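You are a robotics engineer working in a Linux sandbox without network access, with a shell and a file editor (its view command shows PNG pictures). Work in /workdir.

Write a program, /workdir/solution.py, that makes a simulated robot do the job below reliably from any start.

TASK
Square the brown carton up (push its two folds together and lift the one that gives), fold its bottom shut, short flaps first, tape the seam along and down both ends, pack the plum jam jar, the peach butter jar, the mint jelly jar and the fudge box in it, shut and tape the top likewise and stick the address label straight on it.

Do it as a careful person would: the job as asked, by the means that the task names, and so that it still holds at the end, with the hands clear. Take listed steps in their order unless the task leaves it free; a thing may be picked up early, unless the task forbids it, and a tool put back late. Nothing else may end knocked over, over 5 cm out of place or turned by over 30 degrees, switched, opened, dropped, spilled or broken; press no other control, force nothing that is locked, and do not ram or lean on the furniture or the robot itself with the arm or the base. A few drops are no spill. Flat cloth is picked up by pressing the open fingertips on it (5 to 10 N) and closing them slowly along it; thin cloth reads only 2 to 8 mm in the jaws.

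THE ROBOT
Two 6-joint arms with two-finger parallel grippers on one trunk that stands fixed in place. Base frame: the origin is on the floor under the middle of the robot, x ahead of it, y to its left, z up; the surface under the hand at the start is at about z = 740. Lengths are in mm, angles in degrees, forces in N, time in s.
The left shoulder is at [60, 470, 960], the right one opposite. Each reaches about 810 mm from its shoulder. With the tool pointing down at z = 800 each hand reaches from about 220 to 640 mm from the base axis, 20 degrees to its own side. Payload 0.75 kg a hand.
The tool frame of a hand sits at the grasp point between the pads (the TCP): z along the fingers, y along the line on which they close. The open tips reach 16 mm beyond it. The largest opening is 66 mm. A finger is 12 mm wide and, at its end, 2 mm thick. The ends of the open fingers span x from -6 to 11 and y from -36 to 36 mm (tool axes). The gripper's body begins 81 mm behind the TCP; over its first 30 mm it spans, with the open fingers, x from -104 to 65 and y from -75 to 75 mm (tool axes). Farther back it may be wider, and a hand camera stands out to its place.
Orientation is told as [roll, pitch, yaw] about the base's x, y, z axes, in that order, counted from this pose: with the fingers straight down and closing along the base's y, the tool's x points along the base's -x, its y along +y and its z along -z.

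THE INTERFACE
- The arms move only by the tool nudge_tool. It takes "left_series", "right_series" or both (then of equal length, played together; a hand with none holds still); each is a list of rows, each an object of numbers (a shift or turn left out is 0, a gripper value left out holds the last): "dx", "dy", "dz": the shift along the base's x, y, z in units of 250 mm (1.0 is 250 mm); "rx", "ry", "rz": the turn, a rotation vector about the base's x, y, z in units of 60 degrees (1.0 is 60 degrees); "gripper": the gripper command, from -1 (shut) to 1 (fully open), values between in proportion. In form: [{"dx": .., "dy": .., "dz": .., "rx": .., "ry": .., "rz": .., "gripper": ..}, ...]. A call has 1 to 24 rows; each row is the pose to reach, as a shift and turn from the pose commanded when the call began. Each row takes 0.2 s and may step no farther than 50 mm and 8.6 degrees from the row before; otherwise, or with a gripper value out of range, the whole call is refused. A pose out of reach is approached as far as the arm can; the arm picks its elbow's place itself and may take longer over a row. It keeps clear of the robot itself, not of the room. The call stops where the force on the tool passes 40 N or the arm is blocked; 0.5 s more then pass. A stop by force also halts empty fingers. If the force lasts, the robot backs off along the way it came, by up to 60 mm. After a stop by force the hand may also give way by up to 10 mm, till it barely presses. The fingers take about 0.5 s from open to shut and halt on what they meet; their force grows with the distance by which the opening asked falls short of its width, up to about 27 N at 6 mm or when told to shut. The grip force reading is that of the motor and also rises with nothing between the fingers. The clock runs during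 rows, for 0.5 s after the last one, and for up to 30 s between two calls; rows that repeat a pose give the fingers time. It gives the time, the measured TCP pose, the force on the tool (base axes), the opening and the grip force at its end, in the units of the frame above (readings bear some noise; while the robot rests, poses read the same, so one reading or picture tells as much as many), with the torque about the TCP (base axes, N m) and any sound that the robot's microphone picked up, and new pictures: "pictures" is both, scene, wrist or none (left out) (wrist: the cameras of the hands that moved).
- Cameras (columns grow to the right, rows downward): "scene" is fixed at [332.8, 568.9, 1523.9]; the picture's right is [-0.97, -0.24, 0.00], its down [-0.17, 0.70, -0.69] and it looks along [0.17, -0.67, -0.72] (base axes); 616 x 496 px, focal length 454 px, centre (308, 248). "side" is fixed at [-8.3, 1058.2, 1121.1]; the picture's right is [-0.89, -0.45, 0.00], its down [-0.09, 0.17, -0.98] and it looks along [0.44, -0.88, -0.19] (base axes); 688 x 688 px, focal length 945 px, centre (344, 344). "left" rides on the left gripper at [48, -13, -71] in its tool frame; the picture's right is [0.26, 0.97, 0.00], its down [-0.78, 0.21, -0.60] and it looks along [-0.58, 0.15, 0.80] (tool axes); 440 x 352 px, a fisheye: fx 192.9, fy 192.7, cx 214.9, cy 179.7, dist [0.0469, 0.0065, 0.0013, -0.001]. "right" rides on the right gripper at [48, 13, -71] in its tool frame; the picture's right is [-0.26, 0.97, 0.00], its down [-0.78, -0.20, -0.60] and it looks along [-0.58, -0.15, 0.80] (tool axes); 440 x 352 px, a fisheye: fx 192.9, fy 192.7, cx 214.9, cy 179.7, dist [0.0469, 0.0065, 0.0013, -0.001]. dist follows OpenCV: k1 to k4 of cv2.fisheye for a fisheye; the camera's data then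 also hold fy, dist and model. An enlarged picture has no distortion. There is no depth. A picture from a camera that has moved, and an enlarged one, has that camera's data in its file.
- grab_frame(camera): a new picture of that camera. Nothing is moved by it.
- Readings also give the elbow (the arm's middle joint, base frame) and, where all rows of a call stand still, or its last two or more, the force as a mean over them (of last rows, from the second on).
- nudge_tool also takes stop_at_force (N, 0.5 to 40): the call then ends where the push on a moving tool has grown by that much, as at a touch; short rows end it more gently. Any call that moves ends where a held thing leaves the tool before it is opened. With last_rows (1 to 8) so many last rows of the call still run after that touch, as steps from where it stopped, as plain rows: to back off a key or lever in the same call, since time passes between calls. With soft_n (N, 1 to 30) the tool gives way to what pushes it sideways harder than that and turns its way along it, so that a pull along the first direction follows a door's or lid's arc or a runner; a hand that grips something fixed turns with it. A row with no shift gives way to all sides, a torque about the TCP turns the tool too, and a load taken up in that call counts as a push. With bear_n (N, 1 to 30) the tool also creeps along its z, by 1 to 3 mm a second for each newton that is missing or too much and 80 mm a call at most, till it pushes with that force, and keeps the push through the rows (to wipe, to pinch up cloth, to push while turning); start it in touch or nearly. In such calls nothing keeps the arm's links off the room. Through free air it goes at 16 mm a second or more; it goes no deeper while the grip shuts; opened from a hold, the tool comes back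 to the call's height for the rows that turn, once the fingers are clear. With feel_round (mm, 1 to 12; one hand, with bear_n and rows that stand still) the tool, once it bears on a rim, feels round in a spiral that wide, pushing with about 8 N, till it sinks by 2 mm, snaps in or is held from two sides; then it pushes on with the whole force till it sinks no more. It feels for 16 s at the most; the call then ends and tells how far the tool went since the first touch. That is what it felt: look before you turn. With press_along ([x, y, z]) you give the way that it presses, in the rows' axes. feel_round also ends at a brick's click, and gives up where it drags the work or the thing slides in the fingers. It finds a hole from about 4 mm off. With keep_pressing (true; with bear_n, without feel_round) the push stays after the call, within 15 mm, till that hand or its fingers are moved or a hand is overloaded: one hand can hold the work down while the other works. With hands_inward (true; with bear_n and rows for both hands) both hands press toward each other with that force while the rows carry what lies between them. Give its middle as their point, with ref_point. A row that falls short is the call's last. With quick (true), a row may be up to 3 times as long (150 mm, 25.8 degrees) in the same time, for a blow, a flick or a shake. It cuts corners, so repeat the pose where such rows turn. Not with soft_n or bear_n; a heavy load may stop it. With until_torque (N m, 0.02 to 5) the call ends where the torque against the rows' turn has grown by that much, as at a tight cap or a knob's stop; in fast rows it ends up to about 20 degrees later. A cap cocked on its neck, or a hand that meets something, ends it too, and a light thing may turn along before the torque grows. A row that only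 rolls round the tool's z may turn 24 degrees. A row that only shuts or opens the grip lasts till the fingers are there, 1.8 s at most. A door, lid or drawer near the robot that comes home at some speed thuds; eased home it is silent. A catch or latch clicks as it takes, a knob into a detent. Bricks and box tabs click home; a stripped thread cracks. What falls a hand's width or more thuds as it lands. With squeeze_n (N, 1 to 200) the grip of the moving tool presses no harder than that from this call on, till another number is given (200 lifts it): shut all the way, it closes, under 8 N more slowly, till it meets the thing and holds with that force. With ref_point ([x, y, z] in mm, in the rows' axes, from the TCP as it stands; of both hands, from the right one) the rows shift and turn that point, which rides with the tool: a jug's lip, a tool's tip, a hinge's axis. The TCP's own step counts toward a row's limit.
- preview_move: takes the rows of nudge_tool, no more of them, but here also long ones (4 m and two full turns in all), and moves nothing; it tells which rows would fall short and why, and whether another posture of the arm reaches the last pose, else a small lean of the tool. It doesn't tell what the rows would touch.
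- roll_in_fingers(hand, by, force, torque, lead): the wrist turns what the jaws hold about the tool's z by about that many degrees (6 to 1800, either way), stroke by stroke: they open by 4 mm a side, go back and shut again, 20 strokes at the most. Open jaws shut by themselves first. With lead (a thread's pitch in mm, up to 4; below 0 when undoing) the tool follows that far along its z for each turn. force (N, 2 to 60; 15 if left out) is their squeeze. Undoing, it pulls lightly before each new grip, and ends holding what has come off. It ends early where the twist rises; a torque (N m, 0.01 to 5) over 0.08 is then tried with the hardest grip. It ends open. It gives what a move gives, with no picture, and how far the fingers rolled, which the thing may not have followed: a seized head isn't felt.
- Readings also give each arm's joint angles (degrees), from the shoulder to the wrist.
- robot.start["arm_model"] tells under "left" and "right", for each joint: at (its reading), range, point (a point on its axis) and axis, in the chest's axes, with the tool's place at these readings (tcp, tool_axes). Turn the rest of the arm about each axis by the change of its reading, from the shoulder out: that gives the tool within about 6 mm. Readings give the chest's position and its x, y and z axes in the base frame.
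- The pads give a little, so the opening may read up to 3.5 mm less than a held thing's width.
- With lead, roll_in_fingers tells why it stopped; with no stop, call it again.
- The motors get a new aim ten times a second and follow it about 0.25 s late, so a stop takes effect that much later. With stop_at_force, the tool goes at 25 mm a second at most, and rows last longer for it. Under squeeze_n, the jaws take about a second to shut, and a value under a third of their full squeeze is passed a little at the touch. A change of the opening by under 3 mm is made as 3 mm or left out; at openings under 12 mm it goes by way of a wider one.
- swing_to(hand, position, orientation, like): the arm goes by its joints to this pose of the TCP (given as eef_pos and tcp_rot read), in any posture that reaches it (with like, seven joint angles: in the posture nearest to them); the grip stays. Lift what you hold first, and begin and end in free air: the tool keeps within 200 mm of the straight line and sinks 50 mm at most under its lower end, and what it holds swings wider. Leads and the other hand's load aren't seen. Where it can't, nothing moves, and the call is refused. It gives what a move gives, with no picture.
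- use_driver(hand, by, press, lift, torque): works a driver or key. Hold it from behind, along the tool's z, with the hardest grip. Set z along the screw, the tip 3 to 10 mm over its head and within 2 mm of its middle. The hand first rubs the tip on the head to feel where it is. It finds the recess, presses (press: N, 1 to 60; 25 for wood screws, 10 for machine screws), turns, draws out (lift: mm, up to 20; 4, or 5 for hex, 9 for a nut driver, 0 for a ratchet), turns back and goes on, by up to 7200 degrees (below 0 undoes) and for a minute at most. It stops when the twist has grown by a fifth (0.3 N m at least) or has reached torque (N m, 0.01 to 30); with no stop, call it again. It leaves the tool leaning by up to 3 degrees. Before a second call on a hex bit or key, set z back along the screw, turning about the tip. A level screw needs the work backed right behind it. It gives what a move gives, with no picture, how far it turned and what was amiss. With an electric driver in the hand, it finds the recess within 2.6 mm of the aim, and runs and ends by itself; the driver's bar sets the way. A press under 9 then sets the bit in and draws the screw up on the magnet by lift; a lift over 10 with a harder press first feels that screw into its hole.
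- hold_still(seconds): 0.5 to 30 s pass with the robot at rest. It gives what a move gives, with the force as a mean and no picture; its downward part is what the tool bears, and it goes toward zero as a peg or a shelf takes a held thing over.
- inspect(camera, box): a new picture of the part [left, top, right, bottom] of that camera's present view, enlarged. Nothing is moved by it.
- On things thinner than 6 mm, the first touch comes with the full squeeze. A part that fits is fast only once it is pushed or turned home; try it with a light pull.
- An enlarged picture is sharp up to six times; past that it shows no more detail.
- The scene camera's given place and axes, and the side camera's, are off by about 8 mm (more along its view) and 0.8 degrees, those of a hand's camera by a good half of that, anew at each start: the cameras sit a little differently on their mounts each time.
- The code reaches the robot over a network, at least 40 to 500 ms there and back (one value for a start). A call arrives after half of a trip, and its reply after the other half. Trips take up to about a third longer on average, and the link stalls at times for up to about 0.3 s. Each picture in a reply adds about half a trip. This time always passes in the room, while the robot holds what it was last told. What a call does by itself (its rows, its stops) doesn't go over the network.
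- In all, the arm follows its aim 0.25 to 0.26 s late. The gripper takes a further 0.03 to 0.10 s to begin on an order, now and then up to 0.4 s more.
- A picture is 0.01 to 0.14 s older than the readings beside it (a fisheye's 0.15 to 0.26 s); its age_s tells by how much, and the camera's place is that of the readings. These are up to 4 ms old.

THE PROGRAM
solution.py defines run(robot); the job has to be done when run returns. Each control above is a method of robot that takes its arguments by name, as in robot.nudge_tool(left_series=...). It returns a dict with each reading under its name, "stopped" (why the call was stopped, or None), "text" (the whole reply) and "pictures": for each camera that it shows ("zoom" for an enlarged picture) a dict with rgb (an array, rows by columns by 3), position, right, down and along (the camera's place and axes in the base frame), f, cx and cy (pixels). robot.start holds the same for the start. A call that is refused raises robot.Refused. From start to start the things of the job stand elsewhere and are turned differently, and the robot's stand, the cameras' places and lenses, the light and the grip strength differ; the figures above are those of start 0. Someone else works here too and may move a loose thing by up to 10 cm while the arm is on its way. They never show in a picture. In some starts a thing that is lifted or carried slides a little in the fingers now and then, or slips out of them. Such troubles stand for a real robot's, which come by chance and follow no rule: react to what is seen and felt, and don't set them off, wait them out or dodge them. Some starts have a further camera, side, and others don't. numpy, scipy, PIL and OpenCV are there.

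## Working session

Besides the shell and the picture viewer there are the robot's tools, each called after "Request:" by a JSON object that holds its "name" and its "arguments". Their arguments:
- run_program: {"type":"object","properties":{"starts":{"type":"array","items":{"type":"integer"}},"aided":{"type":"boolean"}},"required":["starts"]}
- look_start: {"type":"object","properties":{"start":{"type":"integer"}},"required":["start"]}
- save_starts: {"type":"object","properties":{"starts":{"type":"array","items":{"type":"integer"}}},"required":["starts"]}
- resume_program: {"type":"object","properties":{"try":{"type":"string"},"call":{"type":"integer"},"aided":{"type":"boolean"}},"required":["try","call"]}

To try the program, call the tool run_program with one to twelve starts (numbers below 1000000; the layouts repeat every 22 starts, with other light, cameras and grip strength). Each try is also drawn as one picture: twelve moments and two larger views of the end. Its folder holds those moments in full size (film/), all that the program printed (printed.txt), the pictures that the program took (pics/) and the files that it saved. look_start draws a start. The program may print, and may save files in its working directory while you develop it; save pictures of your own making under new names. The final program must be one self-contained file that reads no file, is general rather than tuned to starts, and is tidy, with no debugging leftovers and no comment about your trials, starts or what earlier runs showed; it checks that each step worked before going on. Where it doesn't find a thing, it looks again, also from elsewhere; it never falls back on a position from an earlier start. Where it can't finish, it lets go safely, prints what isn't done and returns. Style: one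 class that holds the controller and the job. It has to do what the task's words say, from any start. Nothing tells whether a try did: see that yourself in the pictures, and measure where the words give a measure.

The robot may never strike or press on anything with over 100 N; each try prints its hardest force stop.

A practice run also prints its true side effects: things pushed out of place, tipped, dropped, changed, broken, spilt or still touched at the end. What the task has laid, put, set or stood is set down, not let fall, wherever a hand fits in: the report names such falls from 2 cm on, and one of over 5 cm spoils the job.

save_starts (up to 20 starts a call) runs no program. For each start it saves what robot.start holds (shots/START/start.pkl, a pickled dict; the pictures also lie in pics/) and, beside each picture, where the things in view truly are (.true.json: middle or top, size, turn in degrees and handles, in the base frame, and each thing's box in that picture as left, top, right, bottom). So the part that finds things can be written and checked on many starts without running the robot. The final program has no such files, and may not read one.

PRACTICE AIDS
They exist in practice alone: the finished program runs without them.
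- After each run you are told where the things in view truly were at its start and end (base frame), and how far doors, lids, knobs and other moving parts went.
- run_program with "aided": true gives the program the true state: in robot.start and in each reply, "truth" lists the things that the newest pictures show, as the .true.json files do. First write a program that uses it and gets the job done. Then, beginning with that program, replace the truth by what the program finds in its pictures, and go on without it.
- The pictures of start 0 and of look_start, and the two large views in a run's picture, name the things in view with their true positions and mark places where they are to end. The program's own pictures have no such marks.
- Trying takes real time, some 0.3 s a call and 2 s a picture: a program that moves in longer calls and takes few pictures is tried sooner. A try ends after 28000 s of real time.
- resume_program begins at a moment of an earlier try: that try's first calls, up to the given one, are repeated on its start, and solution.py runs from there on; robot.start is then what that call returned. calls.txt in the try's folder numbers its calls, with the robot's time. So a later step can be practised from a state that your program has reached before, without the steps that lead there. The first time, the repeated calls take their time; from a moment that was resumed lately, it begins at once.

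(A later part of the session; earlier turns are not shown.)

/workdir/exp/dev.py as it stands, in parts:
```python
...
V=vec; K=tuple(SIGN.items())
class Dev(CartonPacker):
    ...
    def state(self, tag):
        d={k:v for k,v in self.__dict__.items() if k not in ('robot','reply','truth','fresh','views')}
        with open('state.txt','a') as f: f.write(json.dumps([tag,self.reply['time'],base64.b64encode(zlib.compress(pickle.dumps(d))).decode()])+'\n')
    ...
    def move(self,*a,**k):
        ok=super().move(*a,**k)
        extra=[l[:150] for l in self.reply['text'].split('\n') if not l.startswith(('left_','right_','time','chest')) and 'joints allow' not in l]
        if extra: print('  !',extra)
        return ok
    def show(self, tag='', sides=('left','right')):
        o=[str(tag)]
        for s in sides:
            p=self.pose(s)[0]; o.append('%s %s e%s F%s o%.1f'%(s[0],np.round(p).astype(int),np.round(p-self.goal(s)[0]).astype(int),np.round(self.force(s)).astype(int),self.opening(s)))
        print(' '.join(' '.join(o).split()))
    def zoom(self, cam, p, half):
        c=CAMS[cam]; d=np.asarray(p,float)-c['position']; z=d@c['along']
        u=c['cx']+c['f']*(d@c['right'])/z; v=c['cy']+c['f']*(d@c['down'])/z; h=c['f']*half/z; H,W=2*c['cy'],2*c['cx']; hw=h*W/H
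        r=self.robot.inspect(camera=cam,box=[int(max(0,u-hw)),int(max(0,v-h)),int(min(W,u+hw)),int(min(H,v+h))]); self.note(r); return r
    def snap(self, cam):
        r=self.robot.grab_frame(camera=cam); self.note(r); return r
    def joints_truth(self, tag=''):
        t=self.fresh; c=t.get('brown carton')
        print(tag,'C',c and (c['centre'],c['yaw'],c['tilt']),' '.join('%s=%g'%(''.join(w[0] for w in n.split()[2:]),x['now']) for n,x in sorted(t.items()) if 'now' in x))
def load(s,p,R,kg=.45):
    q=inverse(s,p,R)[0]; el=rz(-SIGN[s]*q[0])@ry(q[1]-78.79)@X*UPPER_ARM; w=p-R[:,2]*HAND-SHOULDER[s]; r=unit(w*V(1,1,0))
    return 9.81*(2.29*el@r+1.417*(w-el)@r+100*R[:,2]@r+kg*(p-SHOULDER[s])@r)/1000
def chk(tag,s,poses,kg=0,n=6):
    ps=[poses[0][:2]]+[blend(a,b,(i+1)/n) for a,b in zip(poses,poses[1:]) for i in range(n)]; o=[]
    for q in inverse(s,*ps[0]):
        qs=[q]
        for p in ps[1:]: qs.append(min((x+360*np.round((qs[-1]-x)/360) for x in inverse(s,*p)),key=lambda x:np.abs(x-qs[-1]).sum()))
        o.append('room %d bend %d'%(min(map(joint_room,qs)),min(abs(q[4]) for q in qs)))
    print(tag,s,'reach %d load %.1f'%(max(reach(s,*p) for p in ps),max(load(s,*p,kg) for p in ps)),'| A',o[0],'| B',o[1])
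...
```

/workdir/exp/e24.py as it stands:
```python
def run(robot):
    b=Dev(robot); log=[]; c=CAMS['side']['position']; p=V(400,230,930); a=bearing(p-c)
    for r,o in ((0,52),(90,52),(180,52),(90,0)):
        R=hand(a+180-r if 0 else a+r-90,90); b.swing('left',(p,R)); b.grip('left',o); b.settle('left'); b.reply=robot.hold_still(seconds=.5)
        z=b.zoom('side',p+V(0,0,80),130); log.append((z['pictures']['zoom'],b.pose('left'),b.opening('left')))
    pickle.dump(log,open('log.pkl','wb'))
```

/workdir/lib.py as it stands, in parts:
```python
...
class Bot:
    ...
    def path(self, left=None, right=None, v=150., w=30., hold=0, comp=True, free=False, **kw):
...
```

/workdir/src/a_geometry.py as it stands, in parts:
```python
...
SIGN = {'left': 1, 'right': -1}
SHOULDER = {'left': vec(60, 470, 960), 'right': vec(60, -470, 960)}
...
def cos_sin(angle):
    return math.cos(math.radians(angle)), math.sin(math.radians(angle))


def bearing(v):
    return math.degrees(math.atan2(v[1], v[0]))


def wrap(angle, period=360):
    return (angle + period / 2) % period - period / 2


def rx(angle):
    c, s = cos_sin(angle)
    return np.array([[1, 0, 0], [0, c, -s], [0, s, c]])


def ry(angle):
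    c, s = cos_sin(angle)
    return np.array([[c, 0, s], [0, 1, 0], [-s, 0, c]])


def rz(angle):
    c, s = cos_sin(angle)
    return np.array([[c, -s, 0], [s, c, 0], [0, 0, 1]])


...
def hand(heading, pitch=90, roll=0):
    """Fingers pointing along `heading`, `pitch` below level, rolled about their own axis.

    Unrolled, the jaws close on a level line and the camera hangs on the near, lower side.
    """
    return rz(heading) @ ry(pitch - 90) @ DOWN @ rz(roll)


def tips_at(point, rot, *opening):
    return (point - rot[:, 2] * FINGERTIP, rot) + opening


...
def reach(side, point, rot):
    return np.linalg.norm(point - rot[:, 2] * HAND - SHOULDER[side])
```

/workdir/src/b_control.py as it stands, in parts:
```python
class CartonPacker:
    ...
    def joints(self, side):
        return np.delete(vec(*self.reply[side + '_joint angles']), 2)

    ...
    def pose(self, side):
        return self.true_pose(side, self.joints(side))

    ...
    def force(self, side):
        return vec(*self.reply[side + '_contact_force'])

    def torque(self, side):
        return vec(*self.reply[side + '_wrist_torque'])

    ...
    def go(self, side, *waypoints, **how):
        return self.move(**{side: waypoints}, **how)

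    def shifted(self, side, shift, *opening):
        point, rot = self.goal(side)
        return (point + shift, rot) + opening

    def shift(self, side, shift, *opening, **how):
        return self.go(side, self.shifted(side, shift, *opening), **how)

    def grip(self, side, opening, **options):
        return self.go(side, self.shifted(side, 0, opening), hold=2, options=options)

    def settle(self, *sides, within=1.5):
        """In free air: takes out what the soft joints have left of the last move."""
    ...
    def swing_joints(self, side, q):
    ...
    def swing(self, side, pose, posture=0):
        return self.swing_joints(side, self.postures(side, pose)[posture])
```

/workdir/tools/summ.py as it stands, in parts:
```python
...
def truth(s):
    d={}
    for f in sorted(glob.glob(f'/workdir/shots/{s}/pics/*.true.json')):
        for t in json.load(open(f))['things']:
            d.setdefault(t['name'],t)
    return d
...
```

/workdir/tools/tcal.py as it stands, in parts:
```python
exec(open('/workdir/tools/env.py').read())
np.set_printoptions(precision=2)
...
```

```bash
cd /workdir && cat tools/env.py; cat > /tmp/h.py <<'E'
import sys; sys.path.insert(0,'/workdir/tools')
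from env import *
log=pickle.load(open('/workdir/runs/056_start2/log.pkl','rb')); out=[]
for i,(c,(p,R),o) in enumerate(log):
    al=np.array(c['along']); ax=0 if abs(R[:,0]@al)<abs(R[:,1]@al) else 1
    u,v=np.meshgrid(np.arange(-130,130,.6),np.arange(-220,40,.6)); P=p+u[...,None]*R[:,ax]+v[...,None]*R[:,2]
    d=P-c['position']; z=d@al; im=cv2.remap(c['rgb'],(c['cx']+c['f']*(d@np.array(c['right']))/z).astype('f4'),(c['cy']+c['f']*(d@np.array(c['down']))/z).astype('f4'),cv2.INTER_LINEAR)
    im=(255*(im/255.)**.6).astype('u1')
    for g in range(-125,130,25): x=int((g+130)/.6); cv2.line(im,(x,0),(x,999),(255,0,0) if g==0 else (0,160,255),1); cv2.putText(im,str(g),(x-12,430),0,.35,(0,0,0))
    for g in range(-200,40,25): y=int((g+220)/.6); cv2.line(im,(0,y),(999,y),(255,0,0) if g==0 else (0,160,255),1); cv2.putText(im,str(g),(0,y-2),0,.35,(0,0,0))
    cv2.putText(im,'xy'[ax],(200,15),0,.6,(255,0,0),2); out.append(im)
cv2.imwrite('/workdir/view/b.jpg',np.hstack(out)[...,::-1])
E
python3 /tmp/h.py
```

```text
import glob
exec(''.join(open(f).read() for f in sorted(glob.glob('/workdir/src/[a-y]_*.py')))+'\nST=None\n'+open('/workdir/exp/dev.py').read())
```

View /workdir/view/b.jpg

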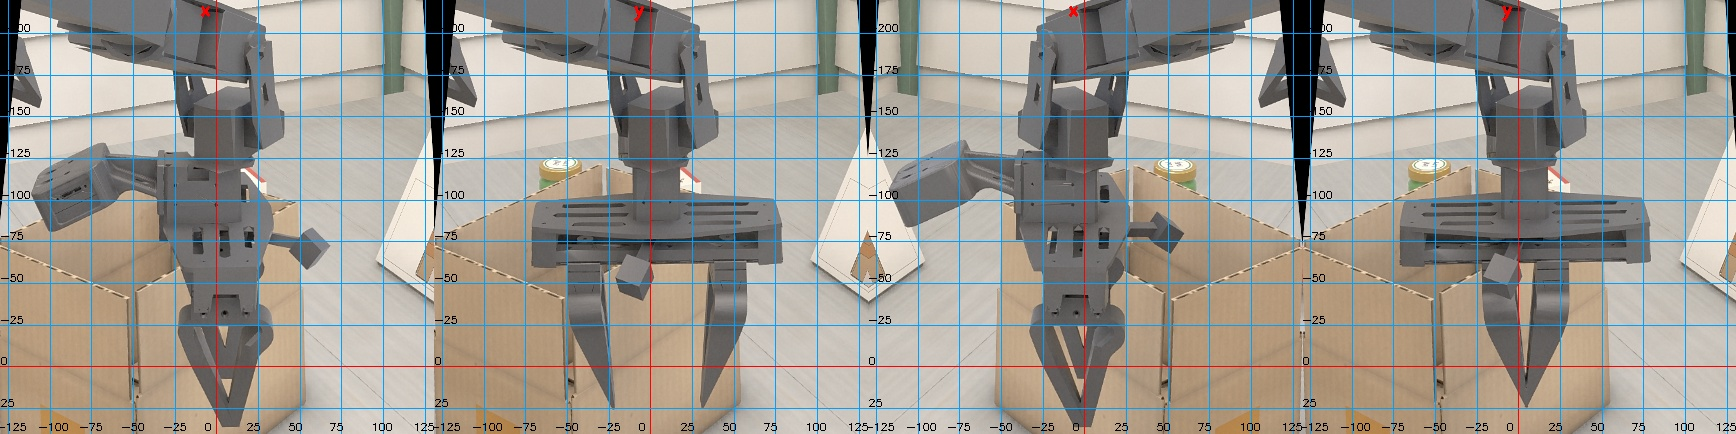

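```bash
cd /workdir
cat > /tmp/p.py <<'E'
import sys; sys.path.insert(0,'/workdir/tools')
from env import *
import itertools
def model(side,o):
    P=[]
    for k in (1,-1):
        for x,t,z in ((6,2,16),(15,13,-12),(24,24,-40),(22,24,-72)): P+=[(x,k*(o/2+t),z),(-x,k*(o/2+t),z)]
        for x,y in ((15,75),(23,40),(30,0)): P+=[(x,k*y,-80),(-x,k*y,-80),(x,k*y,-102),(-x,k*y,-102)]
        P+=[(x,k*15-SIGN[side]*13,z) for x,z in ((65,-74),(44,-60),(56,-92))]
        P+=[(x,k*21,z) for x,z in ((-100,-92),(-110,-118),(-80,-102),(-62,-111),(-40,-114))]
        P+=[(x,k*y,z) for x,y,z in ((18,15,-125),(30,30,-140),(30,30,-170),(-30,30,-170))]
    return np.array(P,float)
def clear(P):
    d=np.minimum(100-abs(P[...,0]),73-abs(P[...,1])); h=P[...,2]-914
    return np.where(h>0,np.hypot(np.maximum(d,0),h),d).min(-1)
def best(side,C,az,x,y,z,o,tilts,heads=range(-180,180,5),rolls=(0,180)):
    M=model(side,o); res=[]
    for h,t,r in itertools.product(heads,tilts,rolls):
        R=hand(h,90-t,r); p=V(x,y,z); pw=V(*C,0)+rz(az)@p
        rr=reach(side,pw,rz(az)@R)
        if rr<598: res.append((round(clear(p+M@R.T)),h,t,r,round(rr)))
    return max(res) if res else None
if __name__=='__main__':
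  for C,az in (((400,0),0),((415,0),-18)):
    for s in SIGN:
        print(C,az,s)
        for y in (32,0,-32): print(y,[best(s,C,az,x,y,806,58,range(0,36,5)) for x in (-62,-35,0,35,62)])
E
python3 /tmp/p.py
```

```text
(400, 0) 0 left
32 [(-6, 135, 20, 0, 587), (3, 120, 15, 0, 587), (13, 70, 20, 0, 595), (3, 60, 15, 0, 597), (-1, 35, 35, 0, 591)]
0 [(-2, -180, 25, 180, 594), (1, 30, 0, 0, 562), (1, 150, 0, 180, 582), (0, -60, 15, 0, 552), (-2, 0, 35, 180, 551)]
-32 [(2, -135, 35, 0, 553), (10, -120, 25, 0, 552), (16, -80, 25, 0, 531), (10, -60, 25, 0, 544), (2, -40, 35, 0, 531)]
(400, 0) 0 right
32 [(2, 140, 35, 0, 563), (10, 120, 25, 0, 552), (16, 80, 25, 0, 531), (10, 60, 25, 0, 544), (2, 45, 35, 0, 530)]
0 [(-2, -180, 25, 180, 594), (1, 150, 0, 180, 562), (1, 150, 0, 180, 582), (0, 60, 15, 0, 552), (-2, 0, 35, 180, 551)]
-32 [(-6, -135, 20, 0, 587), (3, -120, 15, 0, 587), (13, -70, 20, 0, 595), (3, -45, 30, 0, 593), (-1, -35, 35, 0, 591)]
(415, 0) -18 left
32 [(-6, 135, 20, 0, 588), (3, 120, 15, 0, 590), (13, 75, 20, 0, 596), (6, 50, 30, 0, 593), (2, 40, 35, 0, 594)]
0 [(-2, -180, 20, 180, 595), (1, 30, 0, 0, 563), (1, 150, 0, 180, 591), (0, -60, 15, 0, 574), (-2, 0, 35, 180, 547)]
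-32 [(2, -135, 35, 0, 579), (10, -120, 25, 0, 573), (16, -80, 25, 0, 549), (10, -60, 25, 0, 561), (2, -40, 35, 0, 544)]
(415, 0) -18 right
32 [(2, 140, 35, 0, 559), (10, 120, 25, 0, 554), (16, 80, 25, 0, 537), (10, 60, 25, 0, 549), (2, 45, 35, 0, 537)]
0 [(-2, -180, 25, 180, 597), (1, 150, 0, 180, 580), (1, 150, 0, 180, 591), (0, 60, 15, 0, 552), (-2, 0, 35, 180, 574)]
-32 [(-11, -135, 15, 0, 587), (-3, -130, 15, 0, 597), (7, -65, 15, 0, 598), (-7, -30, 35, 0, 596), (-13, -25, 35, 180, 593)]
```

```bash
cd /workdir && cat > /tmp/p2.py <<'E'
import sys; sys.path.insert(0,'/tmp')
import p
from p import *
def seg(u,z,u0,a):
    # signed distance (inside positive) to wall u0 up to 840 and flap splayed by a
    c,s=cos_sin(a); t=np.clip((u-u0)*s+(z-840)*c,0,74); du=u-u0-t*s; dz=z-840-t*c
    d=np.hypot(du,dz)*np.where((t<74)&(du*c-dz*s>0),-1,1)
    return np.where(z<840,u0-u,d)
for A,B in ((0,40),(40,0),(40,40)):
  p.clear=lambda P: np.minimum(seg(abs(P[...,0]),P[...,2],100,A),seg(abs(P[...,1]),P[...,2],73,B)).min(-1)
  for C,az in (((410,0),-15),):
    for s in SIGN:
        print(A,B,s)
        for y in (35,-35): print(y,[best(s,C,az,x,y,806,58,(20,25,30),rolls=(0,)) for x in (-58,-40,0,40,58)])
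E
python3 /tmp/p2.py
```

```text
0 40 left
35 [(-1, 140, 20, 0, 588), (2, 120, 20, 0, 598), (15, 75, 20, 0, 593), (6, 50, 30, 0, 595), (1, 40, 30, 0, 591)]
-35 [(3, -135, 30, 0, 575), (9, -120, 30, 0, 564), (25, -90, 20, 0, 567), (9, -60, 30, 0, 548), (3, -45, 30, 0, 555)]
0 40 right
35 [(3, 135, 30, 0, 558), (9, 120, 30, 0, 543), (25, 90, 20, 0, 556), (9, 60, 30, 0, 535), (3, 45, 30, 0, 549)]
-35 [(-1, -140, 20, 0, 593), (-2, -145, 20, 0, 597), (6, -55, 20, 0, 594), (1, -45, 20, 0, 596), (-1, -35, 25, 0, 595)]
40 0 left
35 [(1, 120, 20, 0, 584), (13, 105, 20, 0, 590), (16, 75, 20, 0, 593), (3, 50, 30, 0, 595), (-3, 40, 30, 0, 591)]
-35 [(4, -125, 30, 0, 558), (14, -105, 25, 0, 544), (19, -80, 25, 0, 546), (15, -70, 25, 0, 569), (4, -55, 30, 0, 559)]
40 0 right
35 [(4, 125, 30, 0, 543), (14, 110, 25, 0, 541), (19, 80, 25, 0, 537), (15, 70, 25, 0, 550), (4, 55, 30, 0, 543)]
-35 [(-6, -135, 20, 0, 596), (-1, -75, 20, 0, 598), (0, -50, 25, 0, 597), (-6, -40, 25, 0, 596), (-11, -40, 20, 0, 597)]
40 40 left
35 [(3, 130, 20, 0, 587), (13, 110, 20, 0, 593), (17, 75, 20, 0, 593), (6, 50, 30, 0, 595), (1, 40, 30, 0, 591)]
-35 [(5, -130, 30, 0, 567), (15, -110, 25, 0, 551), (25, -90, 20, 0, 567), (15, -70, 30, 0, 557), (5, -50, 30, 0, 556)]
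40 40 right
35 [(5, 130, 30, 0, 550), (15, 110, 25, 0, 541), (25, 90, 20, 0, 556), (15, 75, 30, 0, 536), (5, 50, 30, 0, 546)]
-35 [(1, -135, 20, 0, 596), (-1, -75, 20, 0, 598), (6, -55, 20, 0, 594), (1, -45, 20, 0, 596), (-1, -35, 25, 0, 595)]
```

```bash
cd /workdir
cat > exp/e25.py <<'E'
C=V(445.5,3,911); AZ=-17
def flip(k,c,az,a,tilt,y): return tips_at(c+rz(az)@V(0,k*y,0),hand(az-k*90,tilt,180+k*a))
def way(k,sq=68):
    c0=C-V(0,0,52); c1=V(405,-5,792); hi=V(420,0,935)
    return [flip(k,c0,AZ,0,20,110),flip(k,c0,AZ,0,20,sq),flip(k,hi,AZ,0,10,sq)]+[flip(k,hi,AZ+a/26,a,10*abs(cos_sin(a)[0])**3,sq) for a in range(15,181,15)]+[flip(k,c1+V(0,0,25),-10,180,25,sq)]
def upright(b):
    b.zoom('scene',V(405,0,850),170); t=b.fresh['brown carton']; a=wrap(t['yaw']+10,180)-10
    return V(*t['centre'][:2],0)+rz(t['yaw']+90)@V(74.5,0,0),a
def run(robot):
    b=Dev(robot); ws={s:way(k) for s,k in K}
    for s,k in K:
        chk('f',s,ws[s]); p,R=ws[s][0]; b.swing(s,(p+V(0,0,80),R)); b.go(s,(p,R,66)); b.settle(s)
    def mv(i,j,**k): b.move(**{s:ws[s][i:j] for s in SIGN},**k); b.show(j)
    mv(1,2,speed=30); mv(2,3,speed=60); mv(3,15); mv(15,16,speed=60)
    b.move(**{s:[b.shifted(s,V(0,0,799-b.pose(s)[0][2]))] for s in SIGN},speed=30); b.show('down'); print(upright(b)); b.joints_truth()
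    b.move(**{s:[b.shifted(s,rz(-10)@V(0,k*50,0)),b.shifted(s,rz(-10)@V(0,k*70,150))] for s,k in K}); print(upright(b)); b.state('up')
    b.snap('scene'); T=28
    for name,s,ex in (('plum jam jar','left',1),('peach butter jar','left',-1),('mint jelly jar','right',-1)):
        k=SIGN[s]; j=V(*b.truth[name]['centre']); h=bearing(j-SHOULDER[s]); R=hand(h,90-T); g=j+V(0,0,17)-R[:,2]*8; f=rz(h)@X
        b.swing(s,(g-f*60+V(0,0,130),R)); b.go(s,(g-f*50,R,66)); b.settle(s); b.go(s,(g,R),speed=60); b.show('at',[s]); b.grip(s,0)
        b.shift(s,V(0,0,20)); b.zoom('scene',j,80); b.show('lift',[s]); print(b.fresh[name]['centre'],b.fresh[name]['tilt'])
        c,az=upright(b)
        def S(x,y,z,d): R=hand(az-k*(90-d),90-T); return c+rz(az)@V(x,-k*y,798+z)-R[:,2]*8,R
        b.go(s,(g-f*70+V(0,0,190),R),S(0,25,185,0)); b.go(s,S(0,25,120,0),speed=80); b.settle(s); b.go(s,S(ex*5,25,30,ex*5),speed=60); b.show('in',[s])
        b.go(s,S(ex*50,42,8,ex*35),speed=40); b.show('slot',[s]); b.shift(s,V(0,0,-16),options=dict(stop_at_force=7)); b.show('down',[s])
        c1,a1=upright(b); print(c1,a1,b.fresh.get(name,{}).get('centre'))
        b.grip(s,58); b.go(s,S(ex*40,36,35,ex*30),S(0,25,45,0),speed=50); b.go(s,S(0,25,185,0)); b.shift(s,V(-40,k*170,0))
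        c1,a1=upright(b); print(c1,a1,name in b.fresh and rz(-a1)@(V(*b.fresh[name]['centre'])-c1)); b.state(name[:4])
E
./mk exp/e25.py 2 54 back
```

```text
resume /workdir/runs/054_start2 152
```

Request:
{"name": "resume_program", "arguments": {"try": "runs/054_start2", "call": 152, "aided": true}}

```text
start 2: the program ran to its end; ended at 361 s after 79 calls; force stops 0; side effects: parcel mint broken; picture: runs/057_start2/film.png
truly, at the start (base frame, mm): brown carton middle [465.0, 82.0, 742.0], turned -90.0 degrees; plum jam jar middle [665.0, 209.0, 773.0], turned -21.0 degrees; brown carton inside top [423.0, 82.0, 816.0], turned -90.0 degrees; peach butter jar middle [664.0, 446.0, 773.0], turned -117.0 degrees; mint jelly jar middle [583.0, -393.0, 773.0], turned -55.0 degrees; fudge box middle [712.0, -365.0, 760.0], turned 94.0 degrees; address label middle [415.0, 380.0, 815.0], turned -90.0 degrees; brown carton left bottom flap middle [384.0, 110.0, 748.0], turned to 0.0 degrees (shut 90.0, open 0.0); label feeder middle [441.0, 380.0, 777.0], turned -90.0 degrees; brown carton left wall middle [465.0, 110.0, 748.0], turned to 2.0 degrees (shut 90.0, open 0.0); brown carton front bottom flap middle [380.0, 82.0, 742.0], turned to 0.0 degrees (shut 90.0, open 0.0); brown carton left top flap middle [546.0, 110.0, 748.0], turned to 0.0 degrees (shut 90.0, open 0.0); brown carton front top flap middle [550.0, 82.0, 742.0], turned to 0.0 degrees (shut 90.0, open 0.0); brown carton back bottom flap middle [380.0, -62.0, 751.0], turned to 0.0 degrees (shut 90.0, open 0.0); brown carton back wall middle [465.0, -62.0, 751.0], turned to 178.0 degrees (shut 90.0, open 0.0); brown carton right bottom flap middle [384.0, -90.0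, 744.0], turned to -0.0 degrees (shut 90.0, open 0.0)
truly, at the end (base frame, mm): brown carton middle [326.0, -205.0, 790.0], turned -172.0 degrees; plum jam jar middle [334.0, -165.0, 779.0], turned -36.0 degrees; brown carton inside top [316.0, -132.0, 748.0], turned -172.0 degrees; peach butter jar middle [276.0, -172.0, 780.0], turned 118.0 degrees; mint jelly jar middle [-3072.0, 5506.0, -59983.0], turned 89.0 degrees; fudge box middle [712.0, -365.0, 760.0], turned 94.0 degrees; address label middle [415.0, 380.0, 815.0], turned -90.0 degrees; brown carton back top flap middle [305.0, -57.0, 875.0], turned to -1.3 degrees (shut 90.0, open 0.0); brown carton right top flap middle [214.0, -146.0, 871.0], turned to -1.4 degrees (shut 90.0, open 0.0); brown carton back wall middle [305.0, -58.0, 790.0], turned to 90.2 degrees (shut 90.0, open 0.0); brown carton right wall middle [215.0, -146.0, 790.0], turned to 89.8 degrees (shut 90.0, open 0.0); brown carton left top flap middle [417.0, -117.0, 871.0], turned to -0.7 degrees (shut 90.0, open 0.0); brown carton back bottom flap middle [310.0, -95.0, 742.0], turned to 90.0 degrees (shut 90.0, open 0.0); brown carton front top flap middle [326.0, -206.0, 875.0], turned to -0.9 degrees (shut 90.0, open 0.0); brown carton right bottom flap middle [252.0, -141.0, 745.0], turned to 89.7 degrees (shut 90.0, open 0.0); brown carton left wall middle [417.0, -117.0, 790.0], turned to 89.8 degrees (shut 90.0, open 0.0)
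truly, parts that move: brown carton left bottom flap turns from 90 (shut) to 0 (open) degrees: 0 at the start, 0 to 92.9 on the way, 89.7 at the end; brown carton left wall turns from 90 (shut) to 0 (open) degrees: 2 at the start, 2 to 89.8 on the way, 89.8 at the end; brown carton front bottom flap turns from 90 (shut) to 0 (open) degrees: 0 at the start, 0 to 90.5 on the way, 90 at the end; brown carton left top flap turns from 90 (shut) to 0 (open) degrees: 0 at the start, -1.4 to 0.1 on the way, -0.7 at the end; brown carton front top flap turns from 90 (shut) to 0 (open) degrees: 0 at the start, -1.5 to 1.3 on the way, -0.9 at the end; brown carton back bottom flap turns from 90 (shut) to 0 (open) degrees: 0 at the start, 0 to 90 on the way, 90 at the end; brown carton back wall turns from 90 (shut) to 0 (open) degrees: 178 at the start, 90.2 to 178 on the way, 90.2 at the end; brown carton right bottom flap turns from 90 (shut) to 0 (open) degrees: -0 at the start, -0 to 93.3 on the way, 89.7 at the end
0] 1
  ! far left 692
  ! far left 675
  ! far left 606
  ! far left 606
  ! far left 660
  ! limit left [ 58.1  71.1  17.6  18.4  66.7 -40.7]
in l [ 378 -138 868] e[ 3 -5 37] F[-4 6 1] o51.1
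  ! far left 683
  ! limit left [60.2 73.1 17.6  3.4 58.8 -6.2]
slot l [ 395 -151 845] e[ -9 -14 35] F[-6 2 11] o51.1
  ! far left 605
  ! limit left [60.2 74.  18.8  3.5 56.6 -6.4]
  ! ['left hand out of reach, approached as far as the arm can: row 1 (row 1: joint 2 at its end (1 is at the shoulder); short by 9.0 mm and 0.0 degrees)', "stopped in row 1 (left hand): the force on the tool changed by as much as was asked (hand on the other arm); the commanded pose now lies on the row's "]
down l [ 395 -150 842] e[0 0 0] F[-4 9 -2] o51.1
[ 339.  -247.9    0. ] -18.0 [395.0, -151.0, 819.0]
  ! far left 675
  ! limit left [ 59.8  70.7  17.6   6.2  61.5 -12.1]
  ! far left 692
[ 336.  -249.9    0. ] -18.0 [ 20.5 108.5 779. ]
at l [659 448 795] e[-2 2 -2] F[-7 -1 1] o66.1
lift l [658 450 806] e[ -3 4 -11] F[ 2 1 -4] o50.8
[661.0, 442.0, 783.0] 2
  ! far left 745
  ! far left 730
  ! far left 606
  ! far left 606
  ! far left 721
  ! limit left [ 65.7  71.4  17.6  22.1  69.8 -51.3]
in l [ 290 -171 874] e[13 -7 47] F[-2 12 22] o50.8
  ! far left 746
  ! limit left [ 67.3  73.3  17.6  28.   80.1 -78.5]
slot l [ 284 -137 858] e[61 5 50] F[15 14 28] o50.8
  ! far left 605
  ! limit left [ 67.3  74.2  18.7  28.2  78.3 -79.5]
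  ! ['left hand out of reach, approached as far as the arm can: row 1 (row 1: joint 2 at its end (1 is at the shoulder); short by 11.0 mm and 0.0 degrees)', "stopped in row 1 (left hand): the force on the tool changed by as much as was asked (hand on the other arm); the commanded pose now lies on the row's "]
down l [ 284 -137 859] e[0 0 0] F[-4 9 -2] o50.8
[ 327.9 -274.9    0. ] -7.0 [290.0, -137.0, 834.0]
  ! far left 742
  ! limit left [ 66.6  71.2  17.6  27.4  80.  -73.7]
  ! far left 745
  ! ['left hand out of reach, approached as far as the arm can: row 5 (row 5: the arm is stretched; short by 8.0 mm and 0.0 degrees)']
[ 326.1 -273.9    0. ] 7.0 [-45.2 116.3 780. ]
at r [ 579 -395 798] e[-1 -1 1] F[-5 -1 0] o65.8
lift r [ 579 -394 813] e[-1 -1 -4] F[-1 0 -5] o50.8
[583.0, -398.0, 790.0] 1
in r [ 336 -259 836] e[3 0 1] F[1 0 0] o50.8
slot r [ 291 -247 814] e[3 2 1] F[-3 -1 -2] o50.8
down r [ 290 -248 797] e[2 2 0] F[0 0 0] o50.8
[ 341.9 -279.4    0. ] 10.0 [282.0, -243.0, 774.0]
  ! ['heard: crash']
[ 336.4 -278.8    0. ] 8.0 [ -2570.1   6202.8 -59983. ]
```

```bash
cd /workdir && head -14 runs/057_start2/printed.txt && python3 - <<'E'
s=open('exp/e25.py').read()
s=s.replace("t['yaw']+90","t['yaw']-90")
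a=s.index("; ws={s:way"); b=s.index("    b.snap('scene'); T=28")
open('exp/e26.py','w').write(s[:a]+'\n'+s[b:])
E
./mk exp/e26.py 2 57 up
```

```text
f left reach 509 load 9.5 | A room 20 bend 59 | B room -139 bend 59
f right reach 374 load 7.7 | A room 22 bend 46 | B room -157 bend 46
2 l [482 96 862] e[12 14 -2] F[ 1 15 2] o65.8 r [425 -85 859] e[ 3 -9 -5] F[ -8 -16 2] o65.8
3 l [458 94 930] e[13 14 -7] F[10 8 -4] o65.8 r [399 -85 937] e[ 3 -5 -1] F[ 0 -9 -3] o65.8
15 l [444 93 930] e[ 9 11 -8] F[ 6 8 -4] o66.1 r [414 -91 937] e[ 8 -8 0] F[ -1 -11 -2] o65.8
16 l [430 87 820] e[11 11 -4] F[-2 14 2] o66.1 r [394 -93 821] e[ 3 -7 -3] F[ -5 -13 2] o65.8
down l [430 87 800] e[11 11 -3] F[-2 13 2] o66.1 r [393 -93 797] e[ 3 -7 -4] F[ -5 -14 4] o65.8
(array([ 401.8, -156.1,    0. ]), -11.0)
 C ([416.0, -83.0, 791.0], 169.0, 90) bbf=89.5 btf=1.2 bw=90.2 fbf=90.5 ftf=1.3 lbf=91.9 lw=89.8 rbf=91.8 rtf=-0.1 rw=89.8
(array([ 403.1, -157.4,    0. ]), -10.0)
at l [660 210 795] e[-1 0 -3] F[-8 3 1] o66.1
lift l [658 212 800] e[ -4 1 -17] F[ 3 0 -4] o51.1
[660.0, 206.0, 781.0] 1
  ! far left 692resume /workdir/runs/057_start2 166
```

Request:
{"name": "resume_program", "arguments": {"try": "runs/057_start2", "call": 166, "aided": true}}

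```text
start 2: the program ran to its end; ended at 348 s after 61 calls; force stops 0; side effects: none; picture: runs/058_start2/film.png
truly, at the start (base frame, mm): brown carton middle [465.0, 82.0, 742.0], turned -90.0 degrees; plum jam jar middle [665.0, 209.0, 773.0], turned -21.0 degrees; brown carton inside top [423.0, 82.0, 816.0], turned -90.0 degrees; peach butter jar middle [664.0, 446.0, 773.0], turned -117.0 degrees; mint jelly jar middle [583.0, -393.0, 773.0], turned -55.0 degrees; fudge box middle [712.0, -365.0, 760.0], turned 94.0 degrees; address label middle [415.0, 380.0, 815.0], turned -90.0 degrees; brown carton left bottom flap middle [384.0, 110.0, 748.0], turned to 0.0 degrees (shut 90.0, open 0.0); label feeder middle [441.0, 380.0, 777.0], turned -90.0 degrees; brown carton left wall middle [465.0, 110.0, 748.0], turned to 2.0 degrees (shut 90.0, open 0.0); brown carton front bottom flap middle [380.0, 82.0, 742.0], turned to 0.0 degrees (shut 90.0, open 0.0); brown carton left top flap middle [546.0, 110.0, 748.0], turned to 0.0 degrees (shut 90.0, open 0.0); brown carton front top flap middle [550.0, 82.0, 742.0], turned to 0.0 degrees (shut 90.0, open 0.0); brown carton back bottom flap middle [380.0, -62.0, 751.0], turned to 0.0 degrees (shut 90.0, open 0.0); brown carton back wall middle [465.0, -62.0, 751.0], turned to 178.0 degrees (shut 90.0, open 0.0); brown carton right bottom flap middle [384.0, -90.0, 744.0], turned to -0.0 degrees (shut 90.0, open 0.0)
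truly, at the end (base frame, mm): brown carton middle [410.0, -96.0, 790.0], turned 162.0 degrees; plum jam jar middle [468.0, -80.0, 780.0], turned -70.0 degrees; peach butter jar middle [383.0, -48.0, 780.0], turned 99.0 degrees; mint jelly jar middle [411.0, 28.0, 780.0], turned 50.0 degrees; fudge box middle [712.0, -365.0, 760.0], turned 94.0 degrees; address label middle [415.0, 380.0, 815.0], turned -90.0 degrees; brown carton front top flap middle [411.0, -92.0, 875.0], turned to 6.3 degrees (shut 90.0, open 0.0); brown carton back top flap middle [456.0, 46.0, 875.0], turned to -1.1 degrees (shut 90.0, open 0.0); brown carton right top flap middle [336.0, 6.0, 871.0], turned to -0.1 degrees (shut 90.0, open 0.0); brown carton left top flap middle [530.0, -57.0, 871.0], turned to -0.9 degrees (shut 90.0, open 0.0); brown carton back wall middle [456.0, 46.0, 790.0], turned to 90.2 degrees (shut 90.0, open 0.0); brown carton right wall middle [336.0, 6.0, 790.0], turned to 89.8 degrees (shut 90.0, open 0.0); red tape gun middle [481.0, -263.0, 769.0], turned 6.0 degrees; brown carton left wall middle [530.0, -57.0, 790.0], turned to 89.8 degrees (shut 90.0, open 0.0); brown carton front bottom flap middle [421.0, -61.0, 742.0], turned to 90.2 degrees (shut 90.0, open 0.0); brown carton right bottom flap middle [371.0, -5.0, 746.0], turned to 89.8 degrees (shut 90.0, open 0.0)
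truly, parts that move: brown carton left bottom flap turns from 90 (shut) to 0 (open) degrees: 0 at the start, 0 to 92.9 on the way, 90.1 at the end; brown carton left wall turns from 90 (shut) to 0 (open) degrees: 2 at the start, 2 to 89.8 on the way, 89.8 at the end; brown carton front bottom flap turns from 90 (shut) to 0 (open) degrees: 0 at the start, 0 to 90.5 on the way, 90.2 at the end; brown carton left top flap turns from 90 (shut) to 0 (open) degrees: 0 at the start, -0.9 to 0.1 on the way, -0.9 at the end; brown carton front top flap turns from 90 (shut) to 0 (open) degrees: 0 at the start, 0 to 24 on the way, 6.3 at the end; brown carton back bottom flap turns from 90 (shut) to 0 (open) degrees: 0 at the start, 0 to 89.9 on the way, 89.9 at the end; brown carton back wall turns from 90 (shut) to 0 (open) degrees: 178 at the start, 90.2 to 178 on the way, 90.2 at the end; brown carton right bottom flap turns from 90 (shut) to 0 (open) degrees: -0 at the start, -0 to 93.3 on the way, 89.8 at the end
at l [660 210 794] e[-2 -1 -4] F[-8 4 2] o66.1
lift l [658 212 801] e[ -4 1 -16] F[ 0 0 -4] o50.8
[659.0, 206.0, 779.0] 1
in l [431 -34 844] e[ 1 -1 9] F[ 1 -2 0] o50.8
slot l [471 -57 822] e[2 0 9] F[-6 9 -2] o50.8
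down l [470 -59 806] e[ 1 -2 9] F[1 0 0] o50.8
[431.2 -10.9   0. ] -11.0 [471.0, -60.0, 782.0]
[429.2 -12.9   0. ] -11.0 [ 49.4 -40.4 781. ]
at l [659 448 796] e[-2 1 -1] F[-7 -1 1] o65.8
lift l [657 449 805] e[ -3 3 -12] F[-1 0 -5] o50.8
[661.0, 442.0, 782.0] 2
in l [422 -34 846] e[ 2 -1 11] F[ 1 -2 -1] o50.8
slot l [377 -43 823] e[ 2 -1 10] F[-6 7 -2] o50.8
  ! ["stopped in row 1 (left hand): the force on the tool changed by as much as was asked; the commanded pose now lies on the row's line, as far along as th"]
down l [374 -43 807] e[0 0 0] F[ 0 0 -2] o50.8
[429.2 -12.9   0. ] -11.0 [382.0, -43.0, 781.0]
[428.9 -15.6   0. ] -10.0 [-41.1 -37.1 781. ]
at r [ 580 -395 795] e[ 0 -1 -2] F[-5 -1 1] o65.8
lift r [ 580 -394 812] e[ 0 0 -5] F[ 1 0 -4] o50.8
[583.0, -399.0, 790.0] 0
in r [430 15 871] e[ 2 9 36] F[-2 1 21] o50.8
slot r [394 42 864] e[ 6 11 51] F[-13 -12 28] o50.8
  ! ["stopped in row 1 (right hand): the force on the tool changed by as much as was asked; the commanded pose now lies on the row's line, as far along as t"]
down r [394 44 866] e[0 0 0] F[1 1 7] o50.8
[434.5  -9.1   0. ] -12.0 [396.0, 47.0, 844.0]
[433.  -25.1   0. ] -18.0 [-37.4  43.7 780. ]
```

```bash
cd /workdir
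cat > exp/play.py <<'E'
def run(robot):
    b=Dev(robot); log=[]; rng=np.random.default_rng(1)
    for s in SIGN: b.swing_joints(s,V(0,-15,105,0,70,0))
    for r,z,p in ((380,950,90),(450,900,90),(520,900,90),(590,900,90),(640,900,70),(700,930,55),(620,1050,45),(520,1100,40),(420,1050,70)):
        P={s:(SHOULDER[s]*V(1,1,0)+rz(-k*20)@V(r,0,z),hand(-k*20,p)) for s,k in K}
        for s in SIGN: b.swing(s,P[s])
        for d,t in ((V(0,0,40),0),(V(0,0,0),0),(V(-40,0,0),8),(V(0,0,0),-8)):
            b.move(**{s:[(P[s][0]+rz(-k*20)@d+V(0,t*3,0),rz(t)@P[s][1]@rx(t)@ry(t))] for s,k in K}); b.reply=robot.hold_still(seconds=.5)
            for s in SIGN: log.append((s,b.aim[s],b.play[s],b.trim[s],b.joints(s),b.force(s),b.torque(s)))
    pickle.dump(log,open('log.pkl','wb'))
E
./mk exp/play.py
```

```text
(no output)
```

Request:
{"name": "run_program", "arguments": {"starts": [2,7,11], "aided": true}}

```text
start 2: the program ran to its end; ended at 107 s after 92 calls; force stops 0; side effects: none; picture: runs/059_start2/film.png
truly, at the start (base frame, mm): brown carton middle [465.0, 82.0, 742.0], turned -90.0 degrees; plum jam jar middle [665.0, 209.0, 773.0], turned -21.0 degrees; brown carton inside top [423.0, 82.0, 816.0], turned -90.0 degrees; peach butter jar middle [664.0, 446.0, 773.0], turned -117.0 degrees; mint jelly jar middle [583.0, -393.0, 773.0], turned -55.0 degrees; fudge box middle [712.0, -365.0, 760.0], turned 94.0 degrees; address label middle [415.0, 380.0, 815.0], turned -90.0 degrees; brown carton left bottom flap middle [384.0, 110.0, 748.0], turned to 0.0 degrees (shut 90.0, open 0.0); label feeder middle [441.0, 380.0, 777.0], turned -90.0 degrees; brown carton left wall middle [465.0, 110.0, 748.0], turned to 2.0 degrees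 (shut 90.0, open 0.0); brown carton front bottom flap middle [380.0, 82.0, 742.0], turned to 0.0 degrees (shut 90.0, open 0.0); brown carton left top flap middle [546.0, 110.0, 748.0], turned to 0.0 degrees (shut 90.0, open 0.0); brown carton front top flap middle [550.0, 82.0, 742.0], turned to 0.0 degrees (shut 90.0, open 0.0); brown carton back bottom flap middle [380.0, -62.0, 751.0], turned to 0.0 degrees (shut 90.0, open 0.0); brown carton back wall middle [465.0, -62.0, 751.0], turned to 178.0 degrees (shut 90.0, open 0.0); brown carton right bottom flap middle [384.0, -90.0, 744.0], turned to -0.0 degrees (shut 90.0, open 0.0)
truly, at the end (base frame, mm): brown carton middle [465.0, 82.0, 742.0], turned -90.0 degrees; plum jam jar middle [665.0, 209.0, 773.0], turned -21.0 degrees; brown carton inside top [423.0, 82.0, 816.0], turned -90.0 degrees; peach butter jar middle [664.0, 446.0, 773.0], turned -117.0 degrees; mint jelly jar middle [583.0, -393.0, 773.0], turned -55.0 degrees; fudge box middle [712.0, -365.0, 760.0], turned 94.0 degrees; address label middle [415.0, 380.0, 815.0], turned -90.0 degrees; label feeder middle [441.0, 380.0, 777.0], turned -90.0 degrees; red tape gun middle [489.0, -263.0, 769.0], turned 6.0 degrees; brown carton left wall middle [465.0, 110.0, 748.0], turned to 2.0 degrees (shut 90.0, open 0.0); brown carton left bottom flap middle [384.0, 110.0, 748.0], turned to 0.0 degrees (shut 90.0, open 0.0); brown carton left top flap middle [546.0, 110.0, 748.0], turned to 0.0 degrees (shut 90.0, open 0.0); brown carton front bottom flap middle [380.0, 82.0, 742.0], turned to 0.0 degrees (shut 90.0, open 0.0); brown carton front top flap middle [550.0, 82.0, 742.0], turned to 0.0 degrees (shut 90.0, open 0.0); brown carton right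 wall middle [465.0, -90.0, 744.0], turned to 2.0 degrees (shut 90.0, open 0.0); brown carton right bottom flap middle [384.0, -90.0, 744.0], turned to -0.0 degrees (shut 90.0, open 0.0)
truly, parts that move: brown carton left bottom flap turns from 90 (shut) to 0 (open) degrees: 0 at the start, 0 to 0 on the way, 0 at the end; brown carton left wall turns from 90 (shut) to 0 (open) degrees: 2 at the start, 2 to 2 on the way, 2 at the end; brown carton front bottom flap turns from 90 (shut) to 0 (open) degrees: 0 at the start, 0 to 0 on the way, 0 at the end; brown carton left top flap turns from 90 (shut) to 0 (open) degrees: 0 at the start, 0 to 0 on the way, 0 at the end; brown carton front top flap turns from 90 (shut) to 0 (open) degrees: 0 at the start, 0 to 0 on the way, 0 at the end; brown carton back bottom flap turns from 90 (shut) to 0 (open) degrees: 0 at the start, 0 to 0 on the way, 0 at the end; brown carton back wall turns from 90 (shut) to 0 (open) degrees: 178 at the start, 178 to 178 on the way, 178 at the end; brown carton right bottom flap turns from 90 (shut) to 0 (open) degrees: -0 at the start, -0 to -0 on the way, -0 at the end
  ! far left 617
  ! far right 617
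  ! far left 606
  ! far right 606
  ! far left 611
  ! far right 611

start 7: the program ran to its end; ended at 146 s after 92 calls; force stops 0; side effects: none; picture: runs/059_start7/film.png
truly, at the start (base frame, mm): brown carton middle [453.0, 36.0, 742.0], turned -100.0 degrees; plum jam jar middle [508.0, 362.0, 773.0], turned -164.0 degrees; brown carton inside top [412.0, 43.0, 816.0], turned -100.0 degrees; peach butter jar middle [283.0, 252.0, 773.0], turned 31.0 degrees; mint jelly jar middle [405.0, -509.0, 773.0], turned -80.0 degrees; fudge box middle [529.0, -451.0, 760.0], turned 39.0 degrees; address label middle [365.0, 330.0, 815.0], turned -90.0 degrees; brown carton left bottom flap middle [378.0, 78.0, 748.0], turned to 0.0 degrees (shut 90.0, open 0.0); brown carton front bottom flap middle [370.0, 51.0, 742.0], turned to 0.0 degrees (shut 90.0, open 0.0); brown carton left wall middle [458.0, 63.0, 748.0], turned to 2.0 degrees (shut 90.0, open 0.0); label feeder middle [391.0, 330.0, 777.0], turned -90.0 degrees; brown carton back bottom flap middle [344.0, -92.0, 751.0], turned to 0.0 degrees (shut 90.0, open 0.0); brown carton right bottom flap middle [343.0, -120.0, 744.0], turned to -0.0 degrees (shut 90.0, open 0.0); brown carton back wall middle [428.0, -107.0, 751.0], turned to 178.0 degrees (shut 90.0, open 0.0); brown carton left top flap middle [538.0, 49.0, 748.0], turned to 0.0 degrees (shut 90.0, open 0.0); brown carton front top flap middle [537.0, 21.0, 742.0], turned to 0.0 degrees (shut 90.0, open 0.0)
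truly, at the end (base frame, mm): brown carton middle [453.0, 36.0, 742.0], turned -100.0 degrees; plum jam jar middle [508.0, 362.0, 773.0], turned -164.0 degrees; brown carton inside top [412.0, 43.0, 816.0], turned -100.0 degrees; peach butter jar middle [283.0, 252.0, 773.0], turned 31.0 degrees; mint jelly jar middle [405.0, -509.0, 773.0], turned -80.0 degrees; fudge box middle [529.0, -451.0, 760.0], turned 39.0 degrees; address label middle [365.0, 330.0, 815.0], turned -90.0 degrees; label feeder middle [391.0, 330.0, 777.0], turned -90.0 degrees; red tape gun middle [439.0, -313.0, 769.0], turned 6.0 degrees; brown carton right top flap middle [503.0, -148.0, 744.0], turned to -0.0 degrees (shut 90.0, open 0.0); brown carton right wall middle [423.0, -134.0, 744.0], turned to 2.0 degrees (shut 90.0, open 0.0); brown carton back top flap middle [512.0, -121.0, 751.0], turned to 0.0 degrees (shut 90.0, open 0.0); brown carton left bottom flap middle [378.0, 78.0, 748.0], turned to 0.0 degrees (shut 90.0, open 0.0); brown carton back wall middle [428.0, -107.0, 751.0], turned to 178.0 degrees (shut 90.0, open 0.0); brown carton left wall middle [458.0, 63.0, 748.0], turned to 2.0 degrees (shut 90.0, open 0.0); brown carton right bottom flap middle [343.0, -120.0, 744.0], turned to -0.0 degrees (shut 90.0, open 0.0)
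truly, parts that move: brown carton left bottom flap turns from 90 (shut) to 0 (open) degrees: 0 at the start, 0 to 0 on the way, 0 at the end; brown carton front bottom flap turns from 90 (shut) to 0 (open) degrees: 0 at the start, 0 to 0 on the way, 0 at the end; brown carton left wall turns from 90 (shut) to 0 (open) degrees: 2 at the start, 2 to 2 on the way, 2 at the end; brown carton back bottom flap turns from 90 (shut) to 0 (open) degrees: 0 at the start, 0 to 0 on the way, 0 at the end; brown carton right bottom flap turns from 90 (shut) to 0 (open) degrees: -0 at the start, -0 to -0 on the way, -0 at the end; brown carton back wall turns from 90 (shut) to 0 (open) degrees: 178 at the start, 178 to 178 on the way, 178 at the end; brown carton left top flap turns from 90 (shut) to 0 (open) degrees: 0 at the start, 0 to 0 on the way, 0 at the end; brown carton front top flap turns from 90 (shut) to 0 (open) degrees: 0 at the start, 0 to 0 on the way, 0 at the end
  ! far left 617
  ! far right 617
  ! far left 606
  ! far right 606
  ! far left 611
  ! far right 611

start 11: the program ran to its end; ended at 118 s after 92 calls; force stops 0; side effects: none; picture: runs/059_start11/film.png
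truly, at the start (base frame, mm): brown carton middle [384.0, 72.0, 742.0], turned -79.0 degrees; plum jam jar middle [597.0, 365.0, 773.0], turned -34.0 degrees; brown carton inside top [343.0, 65.0, 816.0], turned -79.0 degrees; peach butter jar middle [431.0, 476.0, 773.0], turned -103.0 degrees; mint jelly jar middle [459.0, -510.0, 773.0], turned 74.0 degrees; fudge box middle [681.0, -314.0, 760.0], turned 71.0 degrees; address label middle [359.0, 278.0, 815.0], turned -85.0 degrees; label feeder middle [385.0, 280.0, 777.0], turned -85.0 degrees; brown carton left wall middle [379.0, 100.0, 748.0], turned to 2.0 degrees (shut 90.0, open 0.0); brown carton left top flap middle [459.0, 115.0, 748.0], turned to 0.0 degrees (shut 90.0, open 0.0); brown carton left bottom flap middle [299.0, 85.0, 748.0], turned to 0.0 degrees (shut 90.0, open 0.0); brown carton back bottom flap middle [327.0, -86.0, 751.0], turned to 0.0 degrees (shut 90.0, open 0.0); brown carton front top flap middle [468.0, 88.0, 742.0], turned to 0.0 degrees (shut 90.0, open 0.0); brown carton back wall middle [411.0, -70.0, 751.0], turned to 178.0 degrees (shut 90.0, open 0.0); brown carton front bottom flap middle [301.0, 57.0, 742.0], turned to 0.0 degrees (shut 90.0, open 0.0); brown carton back top flap middle [494.0, -54.0, 751.0], turned to 0.0 degrees (shut 90.0, open 0.0)
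truly, at the end (base frame, mm): brown carton middle [384.0, 72.0, 742.0], turned -79.0 degrees; plum jam jar middle [597.0, 365.0, 773.0], turned -34.0 degrees; brown carton inside top [343.0, 65.0, 816.0], turned -79.0 degrees; peach butter jar middle [431.0, 476.0, 773.0], turned -103.0 degrees; mint jelly jar middle [459.0, -510.0, 773.0], turned 74.0 degrees; fudge box middle [681.0, -314.0, 760.0], turned 71.0 degrees; address label middle [359.0, 278.0, 815.0], turned -85.0 degrees; label feeder middle [385.0, 280.0, 777.0], turned -85.0 degrees; red tape gun middle [439.0, -313.0, 769.0], turned 6.0 degrees; brown carton left top flap middle [459.0, 115.0, 748.0], turned to 0.0 degrees (shut 90.0, open 0.0); brown carton left wall middle [379.0, 100.0, 748.0], turned to 2.0 degrees (shut 90.0, open 0.0); brown carton front top flap middle [468.0, 88.0, 742.0], turned to 0.0 degrees (shut 90.0, open 0.0); brown carton right wall middle [416.0, -97.0, 744.0], turned to 2.0 degrees (shut 90.0, open 0.0); brown carton left bottom flap middle [299.0, 85.0, 748.0], turned to 0.0 degrees (shut 90.0, open 0.0); brown carton right bottom flap middle [336.0, -112.0, 744.0], turned to -0.0 degrees (shut 90.0, open 0.0); brown carton right top flap middle [496.0, -82.0, 744.0], turned to -0.0 degrees (shut 90.0, open 0.0)
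truly, parts that move: brown carton left wall turns from 90 (shut) to 0 (open) degrees: 2 at the start, 2 to 2 on the way, 2 at the end; brown carton left top flap turns from 90 (shut) to 0 (open) degrees: 0 at the start, 0 to 0 on the way, 0 at the end; brown carton left bottom flap turns from 90 (shut) to 0 (open) degrees: 0 at the start, 0 to 0 on the way, 0 at the end; brown carton back bottom flap turns from 90 (shut) to 0 (open) degrees: 0 at the start, 0 to 0 on the way, 0 at the end; brown carton front top flap turns from 90 (shut) to 0 (open) degrees: 0 at the start, 0 to 0 on the way, 0 at the end; brown carton back wall turns from 90 (shut) to 0 (open) degrees: 178 at the start, 178 to 178 on the way, 178 at the end; brown carton front bottom flap turns from 90 (shut) to 0 (open) degrees: 0 at the start, 0 to 0 on the way, 0 at the end; brown carton back top flap turns from 90 (shut) to 0 (open) degrees: 0 at the start, 0 to 0 on the way, 0 at the end
  ! far left 617
  ! far right 617
  ! far left 606
  ! far right 606
  ! far left 611
  ! far right 611
```

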